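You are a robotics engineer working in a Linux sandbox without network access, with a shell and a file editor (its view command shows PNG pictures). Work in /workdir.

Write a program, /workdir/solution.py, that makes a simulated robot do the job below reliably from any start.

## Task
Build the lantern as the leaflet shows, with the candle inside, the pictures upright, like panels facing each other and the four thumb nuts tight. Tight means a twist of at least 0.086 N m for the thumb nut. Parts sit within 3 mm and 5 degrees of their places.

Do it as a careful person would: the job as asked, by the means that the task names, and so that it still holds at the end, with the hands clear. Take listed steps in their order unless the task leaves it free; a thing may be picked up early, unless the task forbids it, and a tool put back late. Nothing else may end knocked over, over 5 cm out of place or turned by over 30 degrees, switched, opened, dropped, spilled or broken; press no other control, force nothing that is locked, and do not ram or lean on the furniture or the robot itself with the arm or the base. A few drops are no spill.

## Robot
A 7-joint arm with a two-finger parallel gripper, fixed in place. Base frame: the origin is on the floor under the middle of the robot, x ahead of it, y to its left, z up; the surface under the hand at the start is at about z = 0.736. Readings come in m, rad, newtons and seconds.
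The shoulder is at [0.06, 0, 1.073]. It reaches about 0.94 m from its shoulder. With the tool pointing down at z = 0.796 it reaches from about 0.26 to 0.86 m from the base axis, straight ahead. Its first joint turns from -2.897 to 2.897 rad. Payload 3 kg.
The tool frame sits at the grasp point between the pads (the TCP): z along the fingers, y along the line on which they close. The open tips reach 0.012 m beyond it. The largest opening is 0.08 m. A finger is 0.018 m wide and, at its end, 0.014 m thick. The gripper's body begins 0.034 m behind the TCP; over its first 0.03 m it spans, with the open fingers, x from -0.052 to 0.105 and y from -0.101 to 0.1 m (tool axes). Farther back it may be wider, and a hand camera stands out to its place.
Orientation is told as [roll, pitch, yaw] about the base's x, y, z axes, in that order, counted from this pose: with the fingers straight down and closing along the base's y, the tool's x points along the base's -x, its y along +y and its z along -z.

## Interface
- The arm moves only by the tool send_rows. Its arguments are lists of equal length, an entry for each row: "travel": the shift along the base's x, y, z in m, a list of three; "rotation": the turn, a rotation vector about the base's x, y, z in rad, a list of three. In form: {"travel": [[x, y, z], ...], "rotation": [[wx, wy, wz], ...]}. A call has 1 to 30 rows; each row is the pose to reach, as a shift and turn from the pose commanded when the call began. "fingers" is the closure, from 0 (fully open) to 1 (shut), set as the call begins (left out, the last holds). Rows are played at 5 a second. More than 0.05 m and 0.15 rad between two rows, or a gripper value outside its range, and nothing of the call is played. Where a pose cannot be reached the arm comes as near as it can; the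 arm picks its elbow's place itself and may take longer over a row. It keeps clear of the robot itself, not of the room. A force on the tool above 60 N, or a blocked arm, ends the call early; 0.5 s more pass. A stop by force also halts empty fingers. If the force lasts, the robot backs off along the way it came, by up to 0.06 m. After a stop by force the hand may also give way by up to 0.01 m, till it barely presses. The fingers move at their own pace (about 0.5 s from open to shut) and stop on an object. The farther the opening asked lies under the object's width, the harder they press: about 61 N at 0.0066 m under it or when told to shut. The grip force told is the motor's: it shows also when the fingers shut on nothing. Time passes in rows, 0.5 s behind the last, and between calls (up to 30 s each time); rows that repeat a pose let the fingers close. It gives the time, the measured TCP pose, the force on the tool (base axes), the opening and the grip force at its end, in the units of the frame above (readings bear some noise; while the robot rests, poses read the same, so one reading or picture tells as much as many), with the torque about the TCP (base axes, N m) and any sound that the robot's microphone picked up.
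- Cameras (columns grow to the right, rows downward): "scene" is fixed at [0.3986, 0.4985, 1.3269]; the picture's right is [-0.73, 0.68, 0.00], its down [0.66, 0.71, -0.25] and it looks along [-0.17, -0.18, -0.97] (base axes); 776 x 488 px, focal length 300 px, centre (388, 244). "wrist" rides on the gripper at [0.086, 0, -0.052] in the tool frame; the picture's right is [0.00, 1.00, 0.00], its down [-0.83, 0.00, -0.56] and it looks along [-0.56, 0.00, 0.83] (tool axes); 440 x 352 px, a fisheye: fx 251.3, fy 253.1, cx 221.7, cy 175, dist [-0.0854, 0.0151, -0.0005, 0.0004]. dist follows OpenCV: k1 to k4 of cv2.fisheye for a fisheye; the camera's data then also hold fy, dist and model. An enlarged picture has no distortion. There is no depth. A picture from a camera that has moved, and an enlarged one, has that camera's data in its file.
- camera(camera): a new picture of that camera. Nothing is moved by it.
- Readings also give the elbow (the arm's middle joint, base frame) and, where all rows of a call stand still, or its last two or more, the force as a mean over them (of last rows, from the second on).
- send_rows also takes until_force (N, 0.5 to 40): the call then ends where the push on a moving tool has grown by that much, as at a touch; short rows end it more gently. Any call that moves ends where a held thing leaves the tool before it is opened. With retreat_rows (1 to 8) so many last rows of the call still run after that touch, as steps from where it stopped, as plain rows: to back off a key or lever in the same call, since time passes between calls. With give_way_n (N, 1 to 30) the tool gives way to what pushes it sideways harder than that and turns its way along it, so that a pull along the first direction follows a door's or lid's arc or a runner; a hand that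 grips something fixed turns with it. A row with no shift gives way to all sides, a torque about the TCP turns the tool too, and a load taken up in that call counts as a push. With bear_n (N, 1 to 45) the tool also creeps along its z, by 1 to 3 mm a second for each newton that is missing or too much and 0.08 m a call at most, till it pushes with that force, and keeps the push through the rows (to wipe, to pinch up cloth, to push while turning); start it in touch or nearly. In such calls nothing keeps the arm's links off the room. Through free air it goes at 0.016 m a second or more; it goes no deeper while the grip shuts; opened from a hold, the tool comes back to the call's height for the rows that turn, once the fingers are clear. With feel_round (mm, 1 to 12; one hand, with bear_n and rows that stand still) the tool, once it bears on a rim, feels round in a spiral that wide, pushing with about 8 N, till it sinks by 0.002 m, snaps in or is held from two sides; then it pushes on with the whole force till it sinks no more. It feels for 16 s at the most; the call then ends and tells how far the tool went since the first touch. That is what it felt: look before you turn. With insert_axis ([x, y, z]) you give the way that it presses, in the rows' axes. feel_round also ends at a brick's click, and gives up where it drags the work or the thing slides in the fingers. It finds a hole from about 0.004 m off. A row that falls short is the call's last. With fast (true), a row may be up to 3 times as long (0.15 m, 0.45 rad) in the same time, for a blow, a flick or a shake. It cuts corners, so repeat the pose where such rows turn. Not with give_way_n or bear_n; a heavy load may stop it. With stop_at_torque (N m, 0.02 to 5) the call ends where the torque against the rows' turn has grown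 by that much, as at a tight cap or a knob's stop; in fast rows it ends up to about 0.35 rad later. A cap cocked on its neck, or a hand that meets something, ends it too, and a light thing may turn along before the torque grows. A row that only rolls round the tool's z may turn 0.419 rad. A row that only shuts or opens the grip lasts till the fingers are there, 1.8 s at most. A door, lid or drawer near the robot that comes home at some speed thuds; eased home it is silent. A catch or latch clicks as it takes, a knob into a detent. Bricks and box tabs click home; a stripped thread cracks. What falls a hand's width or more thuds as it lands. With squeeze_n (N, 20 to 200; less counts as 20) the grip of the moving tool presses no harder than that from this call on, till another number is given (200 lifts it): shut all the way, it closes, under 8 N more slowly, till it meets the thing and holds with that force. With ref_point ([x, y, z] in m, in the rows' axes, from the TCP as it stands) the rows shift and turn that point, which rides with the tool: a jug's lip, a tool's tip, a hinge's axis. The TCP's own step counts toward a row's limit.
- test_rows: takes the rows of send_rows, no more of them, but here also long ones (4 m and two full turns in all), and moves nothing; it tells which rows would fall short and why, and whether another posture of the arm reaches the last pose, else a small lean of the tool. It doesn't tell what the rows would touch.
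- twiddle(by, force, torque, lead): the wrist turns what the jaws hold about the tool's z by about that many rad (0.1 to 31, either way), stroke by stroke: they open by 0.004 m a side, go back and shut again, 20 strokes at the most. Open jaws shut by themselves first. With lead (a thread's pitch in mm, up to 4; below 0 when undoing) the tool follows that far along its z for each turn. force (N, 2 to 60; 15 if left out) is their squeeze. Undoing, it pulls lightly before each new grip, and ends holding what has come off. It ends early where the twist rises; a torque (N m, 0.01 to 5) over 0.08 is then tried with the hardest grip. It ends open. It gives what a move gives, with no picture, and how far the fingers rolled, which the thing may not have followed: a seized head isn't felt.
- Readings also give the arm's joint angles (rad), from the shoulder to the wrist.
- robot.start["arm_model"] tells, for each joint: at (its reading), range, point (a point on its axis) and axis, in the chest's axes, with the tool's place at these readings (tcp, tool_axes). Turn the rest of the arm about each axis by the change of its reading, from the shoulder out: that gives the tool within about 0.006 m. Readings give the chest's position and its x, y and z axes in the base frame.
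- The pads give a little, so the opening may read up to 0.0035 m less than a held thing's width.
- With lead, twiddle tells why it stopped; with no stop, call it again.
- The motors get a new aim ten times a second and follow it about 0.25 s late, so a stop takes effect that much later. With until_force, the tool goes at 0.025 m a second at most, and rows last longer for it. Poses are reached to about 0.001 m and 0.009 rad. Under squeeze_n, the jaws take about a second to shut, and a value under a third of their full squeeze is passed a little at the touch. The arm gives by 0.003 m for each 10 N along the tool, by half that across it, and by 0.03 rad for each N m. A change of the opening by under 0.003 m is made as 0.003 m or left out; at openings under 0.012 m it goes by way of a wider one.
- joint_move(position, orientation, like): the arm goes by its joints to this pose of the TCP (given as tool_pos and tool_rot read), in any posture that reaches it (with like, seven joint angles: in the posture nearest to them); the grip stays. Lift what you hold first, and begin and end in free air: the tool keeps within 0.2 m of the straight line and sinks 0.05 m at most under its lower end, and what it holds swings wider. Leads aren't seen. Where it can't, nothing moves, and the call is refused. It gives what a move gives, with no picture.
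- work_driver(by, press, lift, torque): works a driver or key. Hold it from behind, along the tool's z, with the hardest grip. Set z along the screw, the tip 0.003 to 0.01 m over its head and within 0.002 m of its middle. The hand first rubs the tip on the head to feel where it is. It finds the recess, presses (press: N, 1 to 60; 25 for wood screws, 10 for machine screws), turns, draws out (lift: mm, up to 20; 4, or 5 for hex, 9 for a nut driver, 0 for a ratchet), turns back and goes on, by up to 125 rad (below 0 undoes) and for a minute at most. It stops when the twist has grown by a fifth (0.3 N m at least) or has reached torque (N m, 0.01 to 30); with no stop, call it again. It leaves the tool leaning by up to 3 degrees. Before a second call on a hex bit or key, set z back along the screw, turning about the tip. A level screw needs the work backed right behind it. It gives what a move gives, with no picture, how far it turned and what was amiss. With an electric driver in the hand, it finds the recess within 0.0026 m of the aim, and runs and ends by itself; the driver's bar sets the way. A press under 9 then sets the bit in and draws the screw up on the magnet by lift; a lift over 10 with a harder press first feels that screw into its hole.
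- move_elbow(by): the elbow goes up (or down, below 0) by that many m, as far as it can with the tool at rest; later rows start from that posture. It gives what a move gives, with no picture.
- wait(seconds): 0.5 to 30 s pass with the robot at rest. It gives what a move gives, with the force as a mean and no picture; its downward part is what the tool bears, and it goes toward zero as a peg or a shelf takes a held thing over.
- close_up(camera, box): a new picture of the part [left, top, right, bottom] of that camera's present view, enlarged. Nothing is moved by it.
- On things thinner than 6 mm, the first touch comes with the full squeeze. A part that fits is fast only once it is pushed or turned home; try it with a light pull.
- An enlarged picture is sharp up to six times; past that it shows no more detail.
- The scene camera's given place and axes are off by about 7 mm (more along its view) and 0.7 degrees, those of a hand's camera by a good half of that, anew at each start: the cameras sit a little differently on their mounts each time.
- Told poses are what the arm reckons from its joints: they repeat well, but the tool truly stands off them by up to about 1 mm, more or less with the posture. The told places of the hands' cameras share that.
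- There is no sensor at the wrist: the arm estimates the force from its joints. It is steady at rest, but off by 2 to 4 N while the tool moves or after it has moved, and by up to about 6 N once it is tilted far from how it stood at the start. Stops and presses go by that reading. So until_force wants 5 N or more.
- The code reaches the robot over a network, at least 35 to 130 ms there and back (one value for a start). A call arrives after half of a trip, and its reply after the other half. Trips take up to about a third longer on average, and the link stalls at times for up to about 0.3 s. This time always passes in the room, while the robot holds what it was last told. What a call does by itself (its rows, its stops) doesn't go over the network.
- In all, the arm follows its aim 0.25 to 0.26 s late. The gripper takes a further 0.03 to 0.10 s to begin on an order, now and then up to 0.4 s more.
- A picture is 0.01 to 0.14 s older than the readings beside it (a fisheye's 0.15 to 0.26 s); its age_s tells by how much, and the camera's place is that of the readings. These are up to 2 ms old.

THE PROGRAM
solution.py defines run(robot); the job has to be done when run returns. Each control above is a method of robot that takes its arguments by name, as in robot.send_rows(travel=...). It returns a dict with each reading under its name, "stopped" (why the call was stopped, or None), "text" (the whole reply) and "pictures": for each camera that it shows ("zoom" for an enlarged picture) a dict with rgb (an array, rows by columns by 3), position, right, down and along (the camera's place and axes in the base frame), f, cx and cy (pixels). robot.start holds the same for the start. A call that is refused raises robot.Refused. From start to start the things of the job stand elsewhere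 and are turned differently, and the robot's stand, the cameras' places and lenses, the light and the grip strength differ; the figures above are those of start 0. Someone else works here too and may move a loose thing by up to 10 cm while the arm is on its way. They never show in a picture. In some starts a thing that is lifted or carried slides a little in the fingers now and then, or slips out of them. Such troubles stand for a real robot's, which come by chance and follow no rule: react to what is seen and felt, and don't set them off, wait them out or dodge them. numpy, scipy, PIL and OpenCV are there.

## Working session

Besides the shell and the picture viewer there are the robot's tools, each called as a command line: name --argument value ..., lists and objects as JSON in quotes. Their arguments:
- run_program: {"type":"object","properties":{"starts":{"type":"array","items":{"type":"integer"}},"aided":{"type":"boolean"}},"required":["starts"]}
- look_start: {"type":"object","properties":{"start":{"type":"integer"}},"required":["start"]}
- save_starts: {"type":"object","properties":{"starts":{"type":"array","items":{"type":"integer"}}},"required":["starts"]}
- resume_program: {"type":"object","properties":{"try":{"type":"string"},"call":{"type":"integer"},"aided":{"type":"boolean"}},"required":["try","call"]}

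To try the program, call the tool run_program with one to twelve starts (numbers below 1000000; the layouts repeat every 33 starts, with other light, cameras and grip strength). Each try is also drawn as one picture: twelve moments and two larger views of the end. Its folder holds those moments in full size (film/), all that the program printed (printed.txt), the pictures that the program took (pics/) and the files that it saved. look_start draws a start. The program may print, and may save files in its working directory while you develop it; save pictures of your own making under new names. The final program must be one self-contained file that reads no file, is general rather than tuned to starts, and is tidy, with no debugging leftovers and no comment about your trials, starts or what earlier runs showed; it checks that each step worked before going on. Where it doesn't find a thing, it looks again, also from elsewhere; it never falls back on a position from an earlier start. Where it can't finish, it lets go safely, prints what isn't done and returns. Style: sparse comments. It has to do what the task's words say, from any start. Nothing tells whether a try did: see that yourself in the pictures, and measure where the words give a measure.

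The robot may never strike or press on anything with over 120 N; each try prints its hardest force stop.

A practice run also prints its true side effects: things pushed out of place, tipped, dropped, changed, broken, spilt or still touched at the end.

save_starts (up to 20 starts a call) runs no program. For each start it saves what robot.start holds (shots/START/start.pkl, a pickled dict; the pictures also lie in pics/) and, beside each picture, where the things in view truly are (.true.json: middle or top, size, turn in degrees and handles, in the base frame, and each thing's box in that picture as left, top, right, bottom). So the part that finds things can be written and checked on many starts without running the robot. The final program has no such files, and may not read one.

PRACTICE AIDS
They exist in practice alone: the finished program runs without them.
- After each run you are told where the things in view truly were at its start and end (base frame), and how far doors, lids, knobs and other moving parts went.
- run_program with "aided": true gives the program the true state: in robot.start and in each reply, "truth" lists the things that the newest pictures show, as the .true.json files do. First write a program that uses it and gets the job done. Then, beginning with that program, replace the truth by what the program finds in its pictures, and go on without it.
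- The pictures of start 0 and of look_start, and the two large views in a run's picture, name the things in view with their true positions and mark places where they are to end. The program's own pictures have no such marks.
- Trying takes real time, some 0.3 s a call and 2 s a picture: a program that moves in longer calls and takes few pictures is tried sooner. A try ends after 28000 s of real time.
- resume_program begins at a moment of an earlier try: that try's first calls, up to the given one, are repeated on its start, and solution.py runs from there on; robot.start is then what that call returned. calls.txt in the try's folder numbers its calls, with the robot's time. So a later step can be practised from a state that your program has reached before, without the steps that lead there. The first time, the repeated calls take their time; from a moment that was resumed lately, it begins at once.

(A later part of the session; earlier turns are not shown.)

```bash
cd /workdir && wc -l src/*.py dev/hooks.py && cat src/10_geom.py src/20_arm.py
```

```text
  109 src/10_geom.py
  266 src/20_arm.py
  206 src/25_fit.py
  107 src/27_parts.py
   50 src/30_calib.py
   80 src/35_hunt.py
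  105 src/40_room.py
  235 src/45_scene.py
  209 src/50_hand.py
  261 src/60_build.py
  104 dev/hooks.py
 1732 total
import contextlib
import copy
import itertools
from functools import cache, cached_property

import cv2
import numpy as np
from scipy import ndimage
from scipy.optimize import least_squares
from scipy.spatial import ConvexHull, cKDTree
from scipy.spatial.transform import Rotation

UP = np.array([0.0, 0.0, 1.0])
QUARTER = np.pi / 2


class Trouble(Exception):
    """A step did not work out."""


# ---------------------------------------------------------------- geometry

def unit(v):
    v = np.asarray(v, float)
    return v / (np.linalg.norm(v, axis=-1, keepdims=True) + 1e-12)


def norm(v):
    return np.linalg.norm(v, axis=-1)


def wrap(angle, period=2 * np.pi):
    return (angle + period / 2) % period - period / 2


def turn(vector):
    return cv2.Rodrigues(np.asarray(vector, float))[0]


def turn_of(matrix):
    return Rotation.from_matrix(matrix).as_rotvec()


def heading(angle):
    return np.array([np.cos(angle), np.sin(angle), 0.0])


def bearing(v):
    return np.arctan2(v[1], v[0])


def swing(a, b):
    """The shortest turn that takes direction a to direction b, as a rotation vector."""
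    axis = np.cross(a, b)
    return unit(axis) * np.arctan2(norm(axis), np.dot(a, b))


def grid(*axes):
    return np.stack(np.meshgrid(*axes, indexing="ij"), -1).reshape(-1, len(axes)).astype(float)


class Pose:
    def __init__(self, p=(0, 0, 0), R=None):
        self.p = np.array(p, float)
        self.R = np.eye(3) if R is None else np.array(R, float)

    def __matmul__(self, other):
        return Pose(self.out(other.p), self.R @ other.R)

    def out(self, points):
        return np.asarray(points, float) @ self.R.T + self.p

    def into(self, points):
        return (np.asarray(points, float) - self.p) @ self.R

    def inv(self):
        return Pose(-self.p @ self.R, self.R.T)

    def shifted(self, d):
        return Pose(self.p + d, self.R)

    def raised(self, dz):
        return self.shifted(UP * dz)

    def at_height(self, z):
        return self.raised(z - self.p[2])

    def turned(self, vector, about=None):
        about = self.p if about is None else about
        R = turn(vector)
        return Pose(about + R @ (self.p - about), R @ self.R)

    @property
    def axis(self):
        return self.R[:, 2]

    @property
    def yaw(self):
        return bearing(self.R[:, 0])

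    @property
    def tilt(self):
        return np.arccos(np.clip(self.R[2, 2], -1, 1))


def upright(p, yaw=0.0):
    return Pose(p, turn(UP * yaw))


# ---------------------------------------------------------------- arm and hand camera

SHOULDER = np.array([0.06, 0.0, 1.073])
TOOL_DOWN = np.diag([-1.0, 1.0, -1.0])
UPPER_ARM, FOREARM = 0.3266, 0.3928
ROLL_MIDDLE, ROLL_HALF = 0.785, 2.86
MOUNT = Pose([0.0862, 0, -0.0525], turn([0, -0.5969, 0]) @ turn(UP * QUARTER))


def tool_pose(p, yaw, lean=(0, 0, 0)):
    """The hand camera looks along yaw; lean is a rotation vector that tips the tool."""
    return Pose(p, turn(lean) @ turn(UP * yaw) @ TOOL_DOWN)


def yaw_and_lean(tool):
    """Inverse of tool_pose, with the yaw on the branch that the last joint can reach."""
    lean = swing(-UP, tool.axis)
    yaw = bearing(-(turn(-lean) @ tool.R)[:, 0])
    middle = bearing(tool.p - SHOULDER) + ROLL_MIDDLE
    return middle + wrap(yaw - middle), lean


def posture(tool):
    """With the elbow up: wrist, elbow, the last joint's angle from mid range and the forearm's twist."""
    flange = tool.out([0, 0, -0.207])
    side = unit(flange - SHOULDER + 0.01 * UP)
    for _ in range(4):
        side = unit(side - (side @ tool.axis) * tool.axis)
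        wrist, roll = flange - 0.088 * side, np.arctan2(-side @ tool.R[:, 1], -side @ tool.R[:, 0])
        span = wrist - SHOULDER
        ahead, length = heading(bearing(span)), np.clip(norm(span), 0.1, UPPER_ARM + FOREARM - 1e-4)
        dip = np.arccos((FOREARM ** 2 + length ** 2 - UPPER_ARM ** 2) / (2 * FOREARM * length))
        slope = np.arctan2(span[2], span @ ahead) - dip
        forearm = np.cos(slope - 0.212) * ahead + np.sin(slope - 0.212) * UP
        over = unit(UP - forearm[2] * forearm + 0.05 * ahead)
        straight = forearm @ tool.axis > 0.96
        side = over if straight else forearm
    elbow = wrist - FOREARM * (np.cos(slope) * ahead + np.sin(slope) * UP)
    twist = 0 if straight else np.arctan2(abs(ahead[0] * tool.axis[1] - ahead[1] * tool.axis[0]), -over @ tool.axis)
    return wrist, elbow, wrap(roll - ROLL_MIDDLE), twist


def effort(tool):
    """Grows from zero as the arm nears its limits, and is infinite beyond them."""
    wrist, _, roll, twist = posture(tool)
    stretch, roll_limit = norm(wrist - SHOULDER), ROLL_HALF - 0.12 if tool.axis[2] < -0.94 else 1.8
    if not 0.24 < stretch < 0.712 or abs(roll) > roll_limit or twist > 1.8 or norm((tool.p - SHOULDER)[:2]) < 0.29:
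        return np.inf
    return 10 * max(0, stretch - 0.675, 0.35 - stretch) + max(0, abs(roll) - roll_limit + 0.45) + max(0, twist - 1.5)


def within_reach(tool):
    for _ in range(3):
        excess = norm(posture(tool)[0] - SHOULDER) - 0.716
        if excess > 0:
            tool = tool.shifted(-excess * heading(bearing(tool.p - SHOULDER)))
    return tool


def between(start, goal, step):
    """Poses that lead from start to goal, gently at both ends."""
    (yaw0, lean0), (yaw1, lean1) = yaw_and_lean(start), yaw_and_lean(goal)
    angle = np.hypot(yaw1 - yaw0, norm(lean1 - lean0))
    count = int(1.4 * max(norm(goal.p - start.p) / step, angle / 0.12)) + 1
    times = np.arange(1, count + 1) / count
    return [within_reach(tool_pose(start.p + t * (goal.p - start.p), yaw0 + t * (yaw1 - yaw0), lean0 + t * (lean1 - lean0)))
            for t in times - 0.08 * np.sin(2 * np.pi * times)]


class View:
    """A pinhole picture with the pose of its camera."""

    def __init__(self, picture, correction=Pose()):
        self.rgb = np.ascontiguousarray(picture["rgb"], np.uint8)
        self.f = picture["f"]
        self.centre = np.array([picture["cx"], picture["cy"]]) - 0.5
        axes = np.array([picture["right"], picture["down"], picture["along"]]).T
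        self.told = Pose(picture["position"], Rotation.from_matrix(axes).as_matrix())
        self.eye = self.told @ correction
        self.tool = self.told @ MOUNT.inv()
        self.opening = 0.08

    def project(self, points):
        c = self.eye.into(points)
        return c[..., :2] / np.maximum(c[..., 2:], 1e-3) * self.f + self.centre

    def rays(self, pixels):
        flat = (np.asarray(pixels, float) - self.centre) / self.f
        return unit(np.concatenate([flat, np.ones_like(flat[..., :1])], -1)) @ self.eye.R.T

    def on_level(self, pixels, z):
        rays = self.rays(pixels)
        return self.eye.p + rays * (z - self.eye.p[2]) / np.minimum(rays[..., 2:], -1e-3)

    def covers(self, pixels, margin=1):
        return np.all((pixels >= margin) & (pixels <= np.array(self.rgb.shape[1::-1]) - 1 - margin), -1)

    def colours(self, points):
        column, row = np.moveaxis(np.clip(np.rint(self.project(points)), 0, len(self.rgb) - 1).astype(int), -1, 0)
        return self.smooth[row, column]

    def in_hand(self):
        """The same picture, placed in the tool's frame."""
        view = copy.copy(self)
        view.eye, view.tool = self.tool.inv() @ self.eye, Pose()
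        return view

    @cached_property
    def smooth(self):
        return cv2.GaussianBlur(self.rgb.astype(np.float32), (0, 0), 0.9)

    @cached_property
    def edges(self):
        """Edge points to a fraction of a pixel, and the angles of their normals."""
        image = np.sqrt(self.smooth + 60)
        gx, gy = cv2.Scharr(image, -1, 1, 0) / 32, cv2.Scharr(image, -1, 0, 1) / 32
        xx, xy, yy = (gx * gx).sum(2), (gx * gy).sum(2), (gy * gy).sum(2)
        strength = np.sqrt((xx + yy + np.hypot(xx - yy, 2 * xy)) / 2)
        at = np.argwhere(strength > max(0.04, 3.3 * np.percentile(strength, 25))).T
        peak, angle = strength[tuple(at)], np.arctan2(2 * xy, xx - yy)[tuple(at)] / 2
        step = np.array([np.sin(angle), np.cos(angle)])
        ahead, behind = (ndimage.map_coordinates(strength, at + s * step, order=1, cval=99) for s in (1, -1))
        keep = (peak > ahead) & (peak >= behind)
        ridges = np.zeros(strength.shape, np.uint8)
        ridges[tuple(at[:, keep])] = 1
        chain = cv2.connectedComponents(ridges)[1][tuple(at)]
        keep &= np.bincount(chain, peak)[chain] > 0.7
        shift = (ahead - behind)[keep] / (2 * (2 * peak - ahead - behind)[keep])
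        return (at[:, keep] + shift * step[:, keep]).T[:, ::-1], angle[keep]

    @cached_property
    def edge_maps(self):
        """For eight directions, each pixel's distance to the nearest such edge point and its number."""
        pixels, angle = self.edges
        column, row = np.rint(pixels).astype(int).T
        distance, number = [], []
        for direction in np.arange(8) * np.pi / 8:
            chosen = np.flatnonzero(np.abs(wrap(angle - direction, np.pi)) < 0.4)
            owner = np.full(self.rgb.shape[:2], -1, np.int32)
            owner[row[chosen], column[chosen]] = chosen
            far, label = cv2.distanceTransformWithLabels(np.uint8(owner < 0), cv2.DIST_L2, 5, labelType=cv2.DIST_LABEL_PIXEL)
            distance.append(np.minimum(far, 999).astype(np.float16))
            number.append(np.r_[0, owner[owner >= 0]].astype(np.uint16)[label])
        return np.array(distance), np.array(number)


class Arm:
    def __init__(self, robot):
        self.robot = robot
        self.lens = robot.start["pictures"]["wrist"]
        self.correction = Pose()
        self.note(robot.start)
        self.aim = self.tool

    def note(self, reply):
        self.reply = reply
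        self.tool = Pose(reply["tool_pos"], Rotation.from_euler("xyz", reply["tool_rot"]).as_matrix() @ TOOL_DOWN)
        self.opening = reply["grip_width"]

    def rows(self, poses):
        return dict(travel=[(q.p - self.aim.p).tolist() for q in poses],
                    rotation=[turn_of(q.R @ self.aim.R.T).tolist() for q in poses])

    def play(self, poses, **options):
        for i in range(0, len(poses), 30):
            batch = poses[i:i + 30]
            self.note(self.robot.send_rows(**self.rows(batch), **options))
            if self.reply["stopped"]:
                self.aim = self.tool
                return self.reply["stopped"]
            self.aim = batch[-1]
        return None

    def move(self, *goals, step=0.04, rest=0, **options):
        poses = [pose for a, b in zip((self.aim,) + goals, goals) for pose in between(a, b, step)]
        return self.play(poses + poses[-1:] * rest, **options)

    def glide(self, *goals, step=0.04, rest=4):
        """Moves through free air and comes to rest."""
        stopped = self.move(*goals, step=step, rest=rest)
        if not stopped and (norm(self.tool.p - self.aim.p) > 0.0025 or norm(turn_of(self.tool.R @ self.aim.R.T)) > 0.025):
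            self.aim = self.locate()
            stopped = self.move(goals[-1], rest=4)
        if stopped:
            raise Trouble("the arm was stopped on its way")

    def align(self, goal, point=(0, 0, 0), tolerance=0.0008):
        """Tries aims near the goal and keeps the one that puts this point of the tool best."""
        tried = []
        self.glide(goal, step=0.02)
        twist = turn_of(goal.R @ self.locate().R.T)
        if norm(twist) > 0.0075:
            self.glide(self.aim.turned(0.8 * twist), rest=8)
            self.locate()
        for gain in (1, 0.6, 0.6, 0.6, None):
            miss = self.tool.out(point) - goal.out(point)
            tried.append((norm(miss * [1, 1, 0.2]), self.aim))
            if tried[-1][0] < tolerance:
                return
            self.glide(self.aim.shifted(-gain * miss) if gain else min(tried, key=lambda t: t[0])[1])
            self.locate()

    def lower(self, z, force=9):
        """Goes straight down to about that height and tells how far it was held back."""
        drop = round(self.tool.p[2] - z, 3)
        start, z = self.aim, self.tool.p[2] - drop
        touched = self.move(start.raised(-drop), step=0.02, rest=3, until_force=force)
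        short = self.locate().p[2] - z
        if touched or short > 0.0009:
            self.move(start.raised(round(short, 3) - drop), rest=2)
            self.locate()
        return short

    def wiggle(self, radius):
        """Rubs the held part round in a spiral while it presses lightly."""
        start = self.aim
        spiral = [start.shifted(radius * t ** 0.5 * heading(5 * np.pi * t) - 0.0013 * UP) for t in np.linspace(0, 1, 21)]
        self.play(spiral + spiral[:1] * 3)
        self.locate()

    def twiddle(self, by, force, torque, lead):
        """Turns what is between the jaws and tells whether that torque was reached."""
        self.note(self.robot.twiddle(by=float(by), force=force, torque=torque, lead=float(np.sign(by)) * lead * 1000))
        self.aim = self.locate()
        return "torque asked" in (self.reply["stopped"] or "")

    def raise_elbow(self):
        if norm(self.reply["elbow"] - posture(self.tool)[1]) > 0.1:
            with contextlib.suppress(self.robot.Refused):
                self.note(self.robot.move_elbow(by=0.2))

    def open_to(self, width):
        self.move(self.aim, rest=2, fingers=max(0, 1 - width / 0.08))

    def shut(self, squeeze):
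        self.move(self.aim, rest=5, fingers=1, squeeze_n=squeeze)

    def lens_pixel(self, flat):
        radius = norm(flat) + 1e-9
        angle = np.arctan(radius)
        bent = angle * (1 + sum(k * angle ** (2 * i + 2) for i, k in enumerate(self.lens["dist"])))
        return flat * bent / radius * [self.lens["f"], self.lens["fy"]] + [self.lens["cx"], self.lens["cy"]]

    def shoot(self, box):
        reply = self.robot.close_up(camera="wrist", box=[int(b) for b in box])
        view = View(reply["pictures"]["zoom"], self.correction)
        view.opening = self.opening
        self.tool = view.tool
        return view

    def locate(self):
        """A picture tells the tool's pose more finely than the readings do."""
        return self.shoot([180, 120, 260, 200]).tool

    def look(self, points, margin=0.01):
        """An enlarged picture of the hand camera that shows these points."""
        c = (self.tool @ MOUNT @ self.correction).into(np.atleast_2d(points))
        depth = np.maximum(c[:, 2:], 0.03)
        low, high = ((c[:, :2] - margin) / depth).min(0), ((c[:, :2] + margin) / depth).max(0)
        middle, half = (low + high) / 2, np.maximum((high - low) / 2, 0.14)
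        k = np.array([self.lens_pixel(middle + half * s) for s in grid([-1, 1], [-1, 1])])
        left, top = np.clip([k[:2, 0].max(), k[::2, 1].max()], 0, [400, 312])
        right, bottom = np.clip([k[2:, 0].min(), k[1::2, 1].min()], [left + 30, top + 30], [440, 352])
        return self.shoot(np.round([left, top, right, bottom]))
```

```bash
cd /workdir && cat src/50_hand.py
```

```text
# ---------------------------------------------------------------- picking and placing

TURNS = np.arange(24) * np.pi / 12
SLANTS = np.arange(-4, 5) * 0.19
GRIP_HEIGHT = {POST: POST_LENGTH - 0.008, PANEL: PANEL_HEIGHT - 0.009, ROOF: 0.036, CANDLE: 0.039, NUT: 0.0145, BASE: 0.148}
SIDE_GRIP = {POST: POST_LENGTH - 0.02, CANDLE: 0.03, NUT: 0.013}
WIDTH = {POST: 0.02, PANEL: 0.003, ROOF: 0.023, CANDLE: 0.038, NUT: 0.017, BASE: 0.006}
SLACK, AWKWARD = 0.014, 1.4
TCP = np.zeros((1, 3))


def span(shape, grip):
    """How far the jaws must be apart to go round a thing."""
    return 2 * np.abs(grip.into(shape.corners)[:, 1]).max() if shape is NUT else WIDTH[shape]


def grip_at(point, yaw, tilt):
    return tool_pose(point, yaw, heading(yaw + QUARTER) * tilt)


def top_grips(shape, most_tilt):
    """Tool poses in the frame of a standing thing, each with a cost."""
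    yaws = {POST: TURNS[::6], PANEL: TURNS[::12], ROOF: TURNS[::6]}.get(shape, TURNS)
    tilts = np.arange(-most_tilt, most_tilt + 0.01, 0.1)
    return [(grip_at(UP * GRIP_HEIGHT[shape], yaw, tilt), 2 * abs(tilt)) for yaw in yaws for tilt in tilts]


def side_grips(shape, slants, skews=(0,)):
    """Grips of a lying thing; with a positive slant and no skew the hand comes from over its top end."""
    grips, lying = [], on_its_side(shape)
    for side, slant, skew in grid([1, -1], slants, skews):
        along = SIDE_GRIP[shape] + 0.007 * np.sin(slant) * (skew == 0)
        tool = grip_at(lying.out(UP * along), bearing(side * lying.axis) + skew, side * slant)
        lowest = 0.012 * np.cos(slant) + 0.009 * abs(np.sin(slant)) + 0.002
        grips.append((lying.inv() @ tool.at_height(max(tool.p[2], lowest)), 0.3 * (skew != 0) + 0.5 * abs(np.sin(2 * skew))))
    return grips


def any_grips(thing):
    if thing.standing:
        return top_grips(thing.shape, 0.6)
    return side_grips(thing.shape, SLANTS, TURNS[:12] if thing.shape is NUT else [0])


def rod_grips():
    return [(tool_pose(rod + UP * GRIP_HEIGHT[BASE], bearing(rod) + side, heading(bearing(rod) + QUARTER) * lean), abs(lean - 0.05))
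            for rod in RODS for side in (QUARTER, -QUARTER) for lean in (0.05, 0.1, 0.15)]


def strain(room, tool, opening, rise=0.04):
    """How awkward a tool pose is; infinite if the arm cannot take it and go up from there."""
    cost = effort(tool)
    clearance = room.clearance(tool, opening) if cost < np.inf else 0
    if clearance < MARGINS[0]:
        return np.inf
    return 0.004 / clearance + max(cost, effort(tool.raised(rise))) + 0.3 * (np.pi - tool.tilt) ** 2


def least_strain(room, shape, pose, grips):
    return min(cost + strain(room, pose @ grip, span(shape, grip) + SLACK) for grip, cost in grips)


def hemmed_in(room, thing):
    return least_strain(room, thing.shape, thing.pose, any_grips(thing)) > AWKWARD


class Hand:
    def __init__(self, arm, scene):
        self.arm, self.scene = arm, scene
        self.held, self.grip = None, None
        self.doubts, self.dice = 0, np.random.default_rng(0)

    def travel(self, goal):
        """Goes up, across and down to the goal, no higher than it must."""
        arm, start = self.arm, self.arm.aim
        if norm((goal.p - start.p)[:2]) < 0.006 and norm(turn_of(goal.R @ start.R.T)) < 0.05:
            return arm.glide(goal)
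        room, routes = self.scene.room(self.held), []
        load = self.grip.out(np.vstack([self.held.shape.points, self.held.shape.corners])) if self.held else TCP
        straight, aside = between(start, goal, 0.01), unit(np.cross(UP, goal.p - start.p))
        for offset in (0, 0.04, -0.04, 0.08, -0.08) if self.held is self.scene.base else (0,):
            via = straight[len(straight) // 2].shifted(offset * aside)
            path = between(start, via, 0.02) + between(via, goal, 0.02)
            z = max(start.p[2], goal.p[2], room.z + 0.05)
            while z < room.z + 0.36 and any(room.clearance(pose.at_height(z), arm.opening, load) < 0.014 for pose in path):
                z += 0.01
            routes.append((z + 0.1 * abs(offset), [pose.at_height(z) for pose in ([start, via, goal] if offset else [start, goal])]))
        arm.glide(*min(routes, key=lambda route: route[0])[1], goal)
        arm.raise_elbow()

    def plan(self, thing, grips, goals, rise=0.04, then=()):
        """The best grip of a thing and the best of its goals, where one of the later grips should work."""
        room, opening = self.scene.room(thing), WIDTH[thing.shape] + SLACK
        if thing is self.held:
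            picks = [(0, self.grip.inv())]
        else:
            picks = [(cost + self.doubts * self.dice.random() / 4 + strain(room, thing.pose @ grip, span(thing.shape, grip) + SLACK), grip)
                     for grip, cost in grips]
        later = self.scene.later_room(thing) if then else None
        outlook = cache(lambda goal: min(5, least_strain(later, thing.shape, goal, then)) if then else 0)
        goals, least, best = sorted(goals, key=lambda g: g[1]), np.inf, None
        for pick, grip in sorted(picks, key=lambda p: p[0])[:24]:
            for goal, cost in goals:
                if pick + cost + 0.15 >= least:
                    break
                total = pick + cost + strain(room, goal @ grip, opening - 0.004, rise)
                if total < least and total + outlook(goal) < least:
                    least, best = total + outlook(goal), (grip, goal)
        return best

    def take(self, thing, grip):
        arm, shape = self.arm, thing.shape
        if thing is self.held:
            return
        arm.open_to(span(shape, grip) + SLACK)
        self.travel((thing.pose @ grip).raised(0.04))
        free = sliding(shape, thing.pose, 0.006)
        pose, share = fit(shape, thing.pose, [arm.look(thing.corners)], free, self.scene.shapes(thing), shape.middle)
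        if share < LIKELY:
            raise Trouble(f"the {thing.name} is not where it was")
        self.scene.move(thing, pose)
        arm.align((pose @ grip).raised(0.032), TCP, 0.0008)
        if arm.lower((pose @ grip).p[2]) and arm.tool.p[2] > (pose @ grip).p[2] + 0.002:
            raise Trouble(f"the hand met something at the {thing.name}")
        arm.shut(40 if shape is CANDLE else 200)
        if not WIDTH[shape] - 0.002 < arm.opening < span(shape, grip) + 0.004:
            raise Trouble(f"the fingers missed the {thing.name}")
        self.held, self.grip, thing.host = thing, arm.locate().inv() @ pose, None

    def sense_grip(self):
        """Measures how the held thing sits, allowing for a slide in the fingers."""
        arm, shape = self.arm, self.held.shape
        views, pivot = [arm.look((arm.tool @ self.grip).out(shape.corners), 0.012).in_hand()], self.grip.into(TCP[0])
        rocking = np.array([0.015, 0.03, 0.03]) * (shape not in (NUT, CANDLE))
        grip, share = fit(shape, self.grip, views, freedoms(0.002, 0.001, 0.002, *rocking), pivot=pivot, step=0.0008)
        wide = freedoms(0.008, 0.001, 0.012, 0.15 * (shape is BASE), 0.25)
        if shape is NUT:
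            wide = np.vstack([freedoms(0.004, 0.002, 0.005), np.c_[np.zeros((2, 3)), 0.5 * grip.R.T[:2]]])
        slid = fit(shape, self.grip, views, wide, pivot=pivot, tries=8)[0]
        slid, slid_share = fit(shape, slid, views, freedoms(0.001, 0.001, 0.001, *rocking), pivot=pivot, step=0.0008)
        if max(share, slid_share) < 0.4:
            raise Trouble(f"the {self.held.name} slipped")
        self.grip = slid if slid_share > share + 0.06 else grip
        self.held.pose = arm.tool @ self.grip

    def lift(self, height):
        self.arm.glide(self.arm.aim.raised(height), step=0.015)

    def let_go(self):
        self.arm.open_to(self.arm.opening + SLACK - 0.004)
        self.held = None

    def set_down(self, goal):
        arm, thing = self.arm, self.held
        self.travel((goal @ self.grip.inv()).raised(0.02))
        self.sense_grip()
        tool = goal @ self.grip.inv()
        arm.glide(tool.raised(0.01))
        arm.lower(tool.p[2] - 0.0005, 15)
        self.let_go()
        thing.pose = goal
        self.lift(0.04)

    def plan_standing(self, thing):
        shape = thing.shape
        spots = self.scene.ledges() if shape is NUT and not thing.standing else self.scene.free_spots(thing)
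        grips = any_grips(thing) if thing.standing else side_grips(shape, SLANTS[4:])
        then = top_grips(shape, 0.1)[::4] if shape in (NUT, CANDLE) else top_grips(shape, 0)
        return self.plan(thing, grips, [(upright(place, yaw), cost) for place, cost in spots for yaw in TURNS], then=then)

    def plan_lying(self, thing):
        if thing.standing and thing is not self.held:
            return None
        lying = on_its_side(thing.shape)
        goals = [(upright(place, yaw) @ lying, cost) for place, cost in self.scene.free_spots(thing) for yaw in TURNS[::2]]
        return self.plan(thing, any_grips(thing), goals, then=side_grips(thing.shape, SLANTS[6:8]))

    def plan_move(self, things):
        for planner, thing in itertools.product([self.plan_standing, self.plan_lying], things):
            plan = planner(thing)
            if plan:
                return thing, *plan
        return None, None, None

    def move_one(self, things):
        """Stands one of these things in the open or else lays it there, and tells which."""
        thing, grip, goal = self.plan_move([self.held] if self.held else things)
        if thing:
            self.take(thing, grip)
            self.lift(0.03)
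            self.sense_grip()
            if norm(turn_of(self.grip.R @ grip.R)) > 0.08:
                goal = self.plan_move([thing])[2] or goal
            self.set_down(goal)
        return thing

    def take_one(self, things, goals, rise):
        """Takes one of some like things in a grip that suits one of the goals, and tells which goal."""
        for _ in range(5):
            for thing in [self.held] if self.held else things:
                plan = thing.standing and self.plan(thing, top_grips(thing.shape, 0.4), [(goal, 0) for goal in goals], rise)
                if plan:
                    self.take(thing, plan[0])
                    return plan[1]
            if things[0].shape not in SIDE_GRIP or not self.move_one(things):
                break
        raise Trouble(f"there is no way to take a {things[0].name}")
```

```bash
cd /workdir && cat src/60_build.py
```

```text
# ---------------------------------------------------------------- the assembly

PITCH, THREAD = 0.001, 0.0055
EASY_REACH = 0.38, 0.75
ENTRY = {CANDLE: PLATE - SEAT, POST: ROD_TOP - SEAT, PANEL: POST_TOP - PLATE, ROOF: ROD_TOP - POST_TOP, NUT: ROD_TOP - ROOF_TOP - THREAD}
LEADS = {PANEL: PANEL_HALF * [[1, 0, 0], [-1, 0, 0]], ROOF: RODS}


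class Builder:
    def __init__(self, arm, scene):
        self.arm, self.scene, self.hand = arm, scene, Hand(arm, scene)

    def measure_base(self, spots=(), spin=0.05):
        """Measures the lantern anew, by its roof once that is on, and tells how far it has turned."""
        arm, scene, base = self.arm, self.scene, self.scene.base
        guide = scene.roof if scene.roof.host else base
        views = [arm.look(guide.corners)] + [arm.look(base.pose.out(spot), 0.025) for spot in spots]
        free = freedoms(0.005, 0.005, 0.002, *[0.002 * (guide is base)] * 2, spin)
        pose, share = fit(guide.shape, guide.pose, views, free, scene.shapes(guide), guide.pose.into(arm.tool.p))
        if share < LIKELY:
            raise Trouble("the base is not where it was")
        change = pose @ guide.pose.inv()
        scene.move(base, change @ base.pose)
        return abs(change.yaw)

    def measure_stud(self, top):
        pose, share = fit(STUD, Pose(top), [self.arm.look(top, 0.015)], freedoms(0.0015, 0.0015), self.scene.shapes(self.scene.base))
        return pose.p if share > LIKELY else top

    def measure_grooves(self, place):
        """The pose of a panel whose edges lie in the grooves of the two posts next to that place."""
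        mouths = []
        for end in place.out(LEADS[PANEL]):
            post = min(self.scene.posts, key=lambda p: norm(p.pose.p - end))
            view = self.arm.look(post.pose.out(UP * POST_LENGTH), 0.024)
            pose, share = fit(POST, post.pose, [view], freedoms(0.002, 0.002, rz=0.08), self.scene.shapes(post), step=0.0008)
            if share < LIKELY:
                raise Trouble("a post is not in its place")
            post.pose = pose
            mouths.append(min(pose.out(circle(0.0085, POST_LENGTH, 4)), key=lambda mouth: norm(mouth - place.p)))
        return upright(np.mean(mouths, 0), bearing(mouths[0] - mouths[1])).at_height(place.p[2])

    def target(self, slot):
        """Where the held part must go, from new pictures of the part and its place."""
        arm, hand, base = self.arm, self.hand, self.scene.base
        shape = hand.held.shape
        hover = (base.pose @ slot @ hand.grip.inv()).raised(ENTRY[shape] + 0.014)
        spots = [slot.p + UP * ENTRY[shape]]
        if shape is ROOF:
            hover = hover.shifted(-0.04 * hover.R[:, 0])
            spots = sorted(RODS + UP * ROD_TOP, key=lambda rod: norm(base.pose.out(rod) - hover.out(MOUNT.p)))[:2]
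        hand.travel(hover)
        hand.sense_grip()
        if strain(self.scene.room(hand.held), base.pose @ slot @ hand.grip.inv(), arm.opening, ENTRY[shape]) == np.inf:
            raise Trouble(f"the {hand.held.name} sits askew in the fingers")
        self.measure_base(spots)
        if shape is PANEL:
            return self.measure_grooves(base.pose @ slot)
        mouth = base.pose.out(slot.p + UP * ENTRY[shape])
        return upright(self.measure_stud(mouth) if shape is NUT else mouth, (base.pose @ slot).yaw).raised(-ENTRY[shape])

    def slide_in(self, z):
        arm = self.arm
        for _ in range(5):
            arm.lower(z - 0.001)
            height = arm.tool.p[2]
            if height - z < 0.002:
                return True
            arm.feel(3)
            if height - arm.tool.p[2] < 0.0015:
                break
        return False

    def insert(self, things, slots):
        """Brings one of these things into one of these equivalent poses on the base and holds it there."""
        arm, hand, base, shape = self.arm, self.hand, self.scene.base, things[0].shape
        loose = [thing for thing in things if thing.host is not base]
        slot = base.pose.inv() @ hand.take_one(loose, [base.pose @ slot for slot in slots], ENTRY[shape] + 0.016)
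        for _ in range(4):
            tool = self.target(slot) @ hand.grip.inv()
            arm.align(tool.raised(ENTRY[shape] + 0.005), hand.grip.out(LEADS.get(shape, TCP)), 0.0004)
            if self.slide_in(tool.p[2]):
                hand.held.pose = base.pose @ slot
                return hand.held
            arm.glide(arm.aim.at_height(tool.p[2] + ENTRY[shape] + 0.014), step=0.015)
        raise Trouble(f"the {hand.held.name} does not go in")

    def occupant(self, things, slot, tolerance):
        place = (self.scene.base.pose @ slot).out(things[0].shape.middle)
        return next((t for t in things if t is not self.hand.held and t.standing and norm(t.middle - place) < tolerance), None)

    def install(self, things, slots):
        thing, base = self.occupant(things, slots[0], 0.002), self.scene.base
        if thing:
            thing.host = base
            return
        thing = self.insert(things, slots)
        self.hand.let_go()
        self.hand.lift(0.04)
        thing.host, view, free = base, self.arm.look(thing.corners), freedoms(0.0015, 0.0015, rz=0.02)
        for _ in range(2):
            pose, share = fit(thing.shape, thing.pose, [view], free, self.scene.shapes(thing))
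            if share > SURE and norm(pose.p - thing.pose.p) < 0.0025:
                return
            with contextlib.suppress(Trouble):
                self.measure_base()
        thing.host = None
        raise Trouble(f"the {thing.name} does not sit right")

    def centre_on(self, nut):
        """Puts the open jaws round a nut on its stud, and tells its height over the roof."""
        arm, base = self.arm, self.scene.base
        if norm((arm.tool.p - nut.pose.out(UP * GRIP_HEIGHT[NUT])) * [1, 1, 0.4]) > 0.006:
            arm.open_to(WIDTH[NUT] + SLACK)
            self.hand.travel(tool_pose(nut.pose.out(UP * 0.05), bearing(nut.pose.p - SHOULDER) + ROLL_MIDDLE))
        pose, share = fit(NUT, nut.pose.raised(-0.002), [arm.look(nut.corners, 0.012)], freedoms(0.004, 0.004, 0.005))
        if share < 0.35:
            nut.host = None
            raise Trouble("a nut is not on its stud")
        arm.align(tool_pose(pose.out(UP * GRIP_HEIGHT[NUT]), yaw_and_lean(arm.aim)[0]), TCP, 0.0006)
        return base.pose.into(pose.p)[2] - ROOF_TOP

    def tighten(self, nut):
        arm = self.arm
        for force in (20, 20, 20, 25, 25, 30, 30):
            turns = self.centre_on(nut) / PITCH
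            if not arm.twiddle(np.clip(2 * np.pi * turns + 5, 5, 24), force, 0.08, PITCH):
                continue
            if self.centre_on(nut) > 0.002:
                arm.twiddle(-7, 30, 0.3, PITCH)
                continue
            torque = 0.17
            for _ in range(5):
                reached = arm.twiddle(0.2, 60, torque, PITCH)
                if self.measure_base(spin=0.25) > 0.05:
                    torque = 0.11
                if reached:
                    return
        raise Trouble("a nut does not come tight")

    def screw_on(self, rod):
        nuts, slots = self.scene.nuts, [upright(rod + UP * (ROOF_TOP + THREAD), yaw) for yaw in TURNS]
        nut = self.occupant(nuts, slots[0], 0.008) or self.insert(nuts, slots)
        nut.host = self.scene.base
        if self.hand.held:
            self.hand.held = None
            self.arm.twiddle(6, 20, 0.08, PITCH)
        self.tighten(nut)
        self.hand.lift(0.04)

    def shadows(self, thing):
        """For each good grip of a thing, the outline on the table that the lantern must keep out of."""
        scene, outlines = self.scene, []
        room = scene.room(*[other for other in scene.things if other is not scene.rack])
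        for grip, cost in any_grips(thing) if thing.shape in (NUT, CANDLE) else top_grips(thing.shape, 0.2):
            tool, opening = thing.pose @ grip, span(thing.shape, grip) + SLACK
            if cost + strain(room, tool, opening) < AWKWARD:
                points = tool.out(hand_points(opening))
                outlines.append(cv2.convexHull(np.float32(points[points[:, 2] < scene.z + ROD_TOP + 0.006, :2])))
        return outlines

    def choose_site(self):
        """The best pose for the base, with its rods in easy reach and no part hemmed in."""
        scene, base, chart = self.scene, self.scene.base, self.scene.chart
        movable = [thing for thing in [scene.candle] + scene.nuts if not hemmed_in(scene.room(thing), thing)]
        shadows = {thing: self.shadows(thing) for thing in scene.things if thing not in (base, scene.rack)}
        gaps, rim, options = scene.room(base, *movable).gaps, BASE.points[BASE.points[:, 2] == 0], []
        steps = np.arange(-32, 33) * 0.01
        places = base.pose.p + grid(steps, steps, [0])
        for spin in np.arange(-8, 9) * 0.1:
            frame = upright([0, 0, 0], base.pose.yaw + spin)
            gap, inland = (chart.read(layer, places[:, None] + frame.out(rim)).min(1) for layer in (gaps, scene.inland))
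            cost = 0.6 + 0.015 / np.clip(gap, 1e-4, 0.05) + 0.008 / np.clip(inland + 0.005, 1e-4, 0.06)
            shift = norm(places - base.pose.p) + 0.1 * abs(spin)
            reach = norm((places[:, None] + frame.out(RODS) - SHOULDER)[..., :2])
            excess = np.abs(reach - np.clip(reach, *EASY_REACH)).max(1)
            cost = cost * (shift > 0) + shift + (excess / 0.027) ** 6
            plate = frame.out(SQUARE * 0.074)[:, :2]
            for thing, outlines in shadows.items():
                blocked = np.all([chart.read(chart.patch((outline + plate).reshape(-1, 2)), places) for outline in outlines], 0)
                cost += blocked * (0.25 if thing in movable else 4)
            options.append((cost.min(), frame.shifted(places[cost.argmin()]) if shift[cost.argmin()] else None))
        return min(options, key=lambda option: option[0])[1]

    def make_room(self, things):
        """Moves small things away that would be hard to take beside the lantern."""
        scene, hand, waiting = self.scene, self.hand, list(things)
        gone = {NUT: scene.posts + scene.panels + [scene.candle], CANDLE: []}
        while waiting:
            waiting = [t for t in waiting if t is hand.held or hemmed_in(scene.later_room(t, *gone[t.shape]), t)]
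            moved = hand.move_one(waiting)
            waiting = [t for t in waiting if moved and t is not moved]

    def bring_base(self):
        """Lifts the base to a better site by one of its rods if need be."""
        scene, hand, base = self.scene, self.hand, self.scene.base
        if not hand.held:
            scene.site = self.choose_site()
        site = scene.site
        if not site:
            return
        if hand.held is not base:
            self.make_room([scene.candle] + scene.nuts)
            if np.any(scene.room(base).heights * scene.chart.patch(site.out(BASE.corners))):
                raise Trouble("there is no room for the base")
        plan = hand.plan(base, rod_grips(), [(site, 0)])
        if not plan:
            raise Trouble("the base is out of reach")
        hand.take(base, plan[0])
        hand.lift(0.025)
        hand.sense_grip()
        hand.set_down(site)
        scene.site = None
        self.measure_base()

    def steps(self):
        scene = self.scene
        yield "base", self.bring_base, ()
        yield "candle", self.install, ([scene.candle], [upright(UP * SEAT, yaw) for yaw in TURNS])
        yield "nuts", self.make_room, (scene.nuts,)
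        rods = sorted(RODS, key=lambda rod: -norm(scene.base.pose.out(rod) - SHOULDER))
        for rod in rods:
            yield "posts", self.install, (scene.posts, [upright(rod + UP * SEAT, yaw) for yaw in TURNS[::6]])
        for pair, sides in (scene.panels[:2], TURNS[[0, 12]]), (scene.panels[2:], TURNS[[6, 18]]):
            for side in sides:
                yield "panels", self.install, (pair, [upright(0.052 * heading(side) + UP * PLATE, side + q) for q in (QUARTER, -QUARTER)])
        yield "roof", self.install, ([scene.roof], [upright(UP * POST_TOP, yaw) for yaw in TURNS[::6]])
        for rod in rods:
            yield "nuts", self.screw_on, (rod,)

    def recover(self):
        arm, hand = self.arm, self.hand
        arm.aim = arm.locate()
        if hand.held and arm.opening < WIDTH[hand.held.shape] / 2:
            hand.held.pose = (arm.tool @ hand.grip).at_height(self.scene.z)
            hand.held = None
        if not hand.held and arm.reply["finger_force"] > 3:
            arm.open_to(arm.opening + 0.01)
        self.scene.look_again(hand.held)

    def build(self):
        for name, action, arguments in self.steps():
            for attempt in range(5):
                try:
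                    self.hand.doubts = attempt
                    if attempt:
                        self.recover()
                    action(*arguments)
                    break
                except Trouble as trouble:
                    reason = trouble
            else:
                raise Trouble(f"{name}: {reason}")
        self.arm.glide(self.arm.aim.raised(0.12))


def run(robot):
    arm = Arm(robot)
    Builder(arm, Scene(arm)).build()
```

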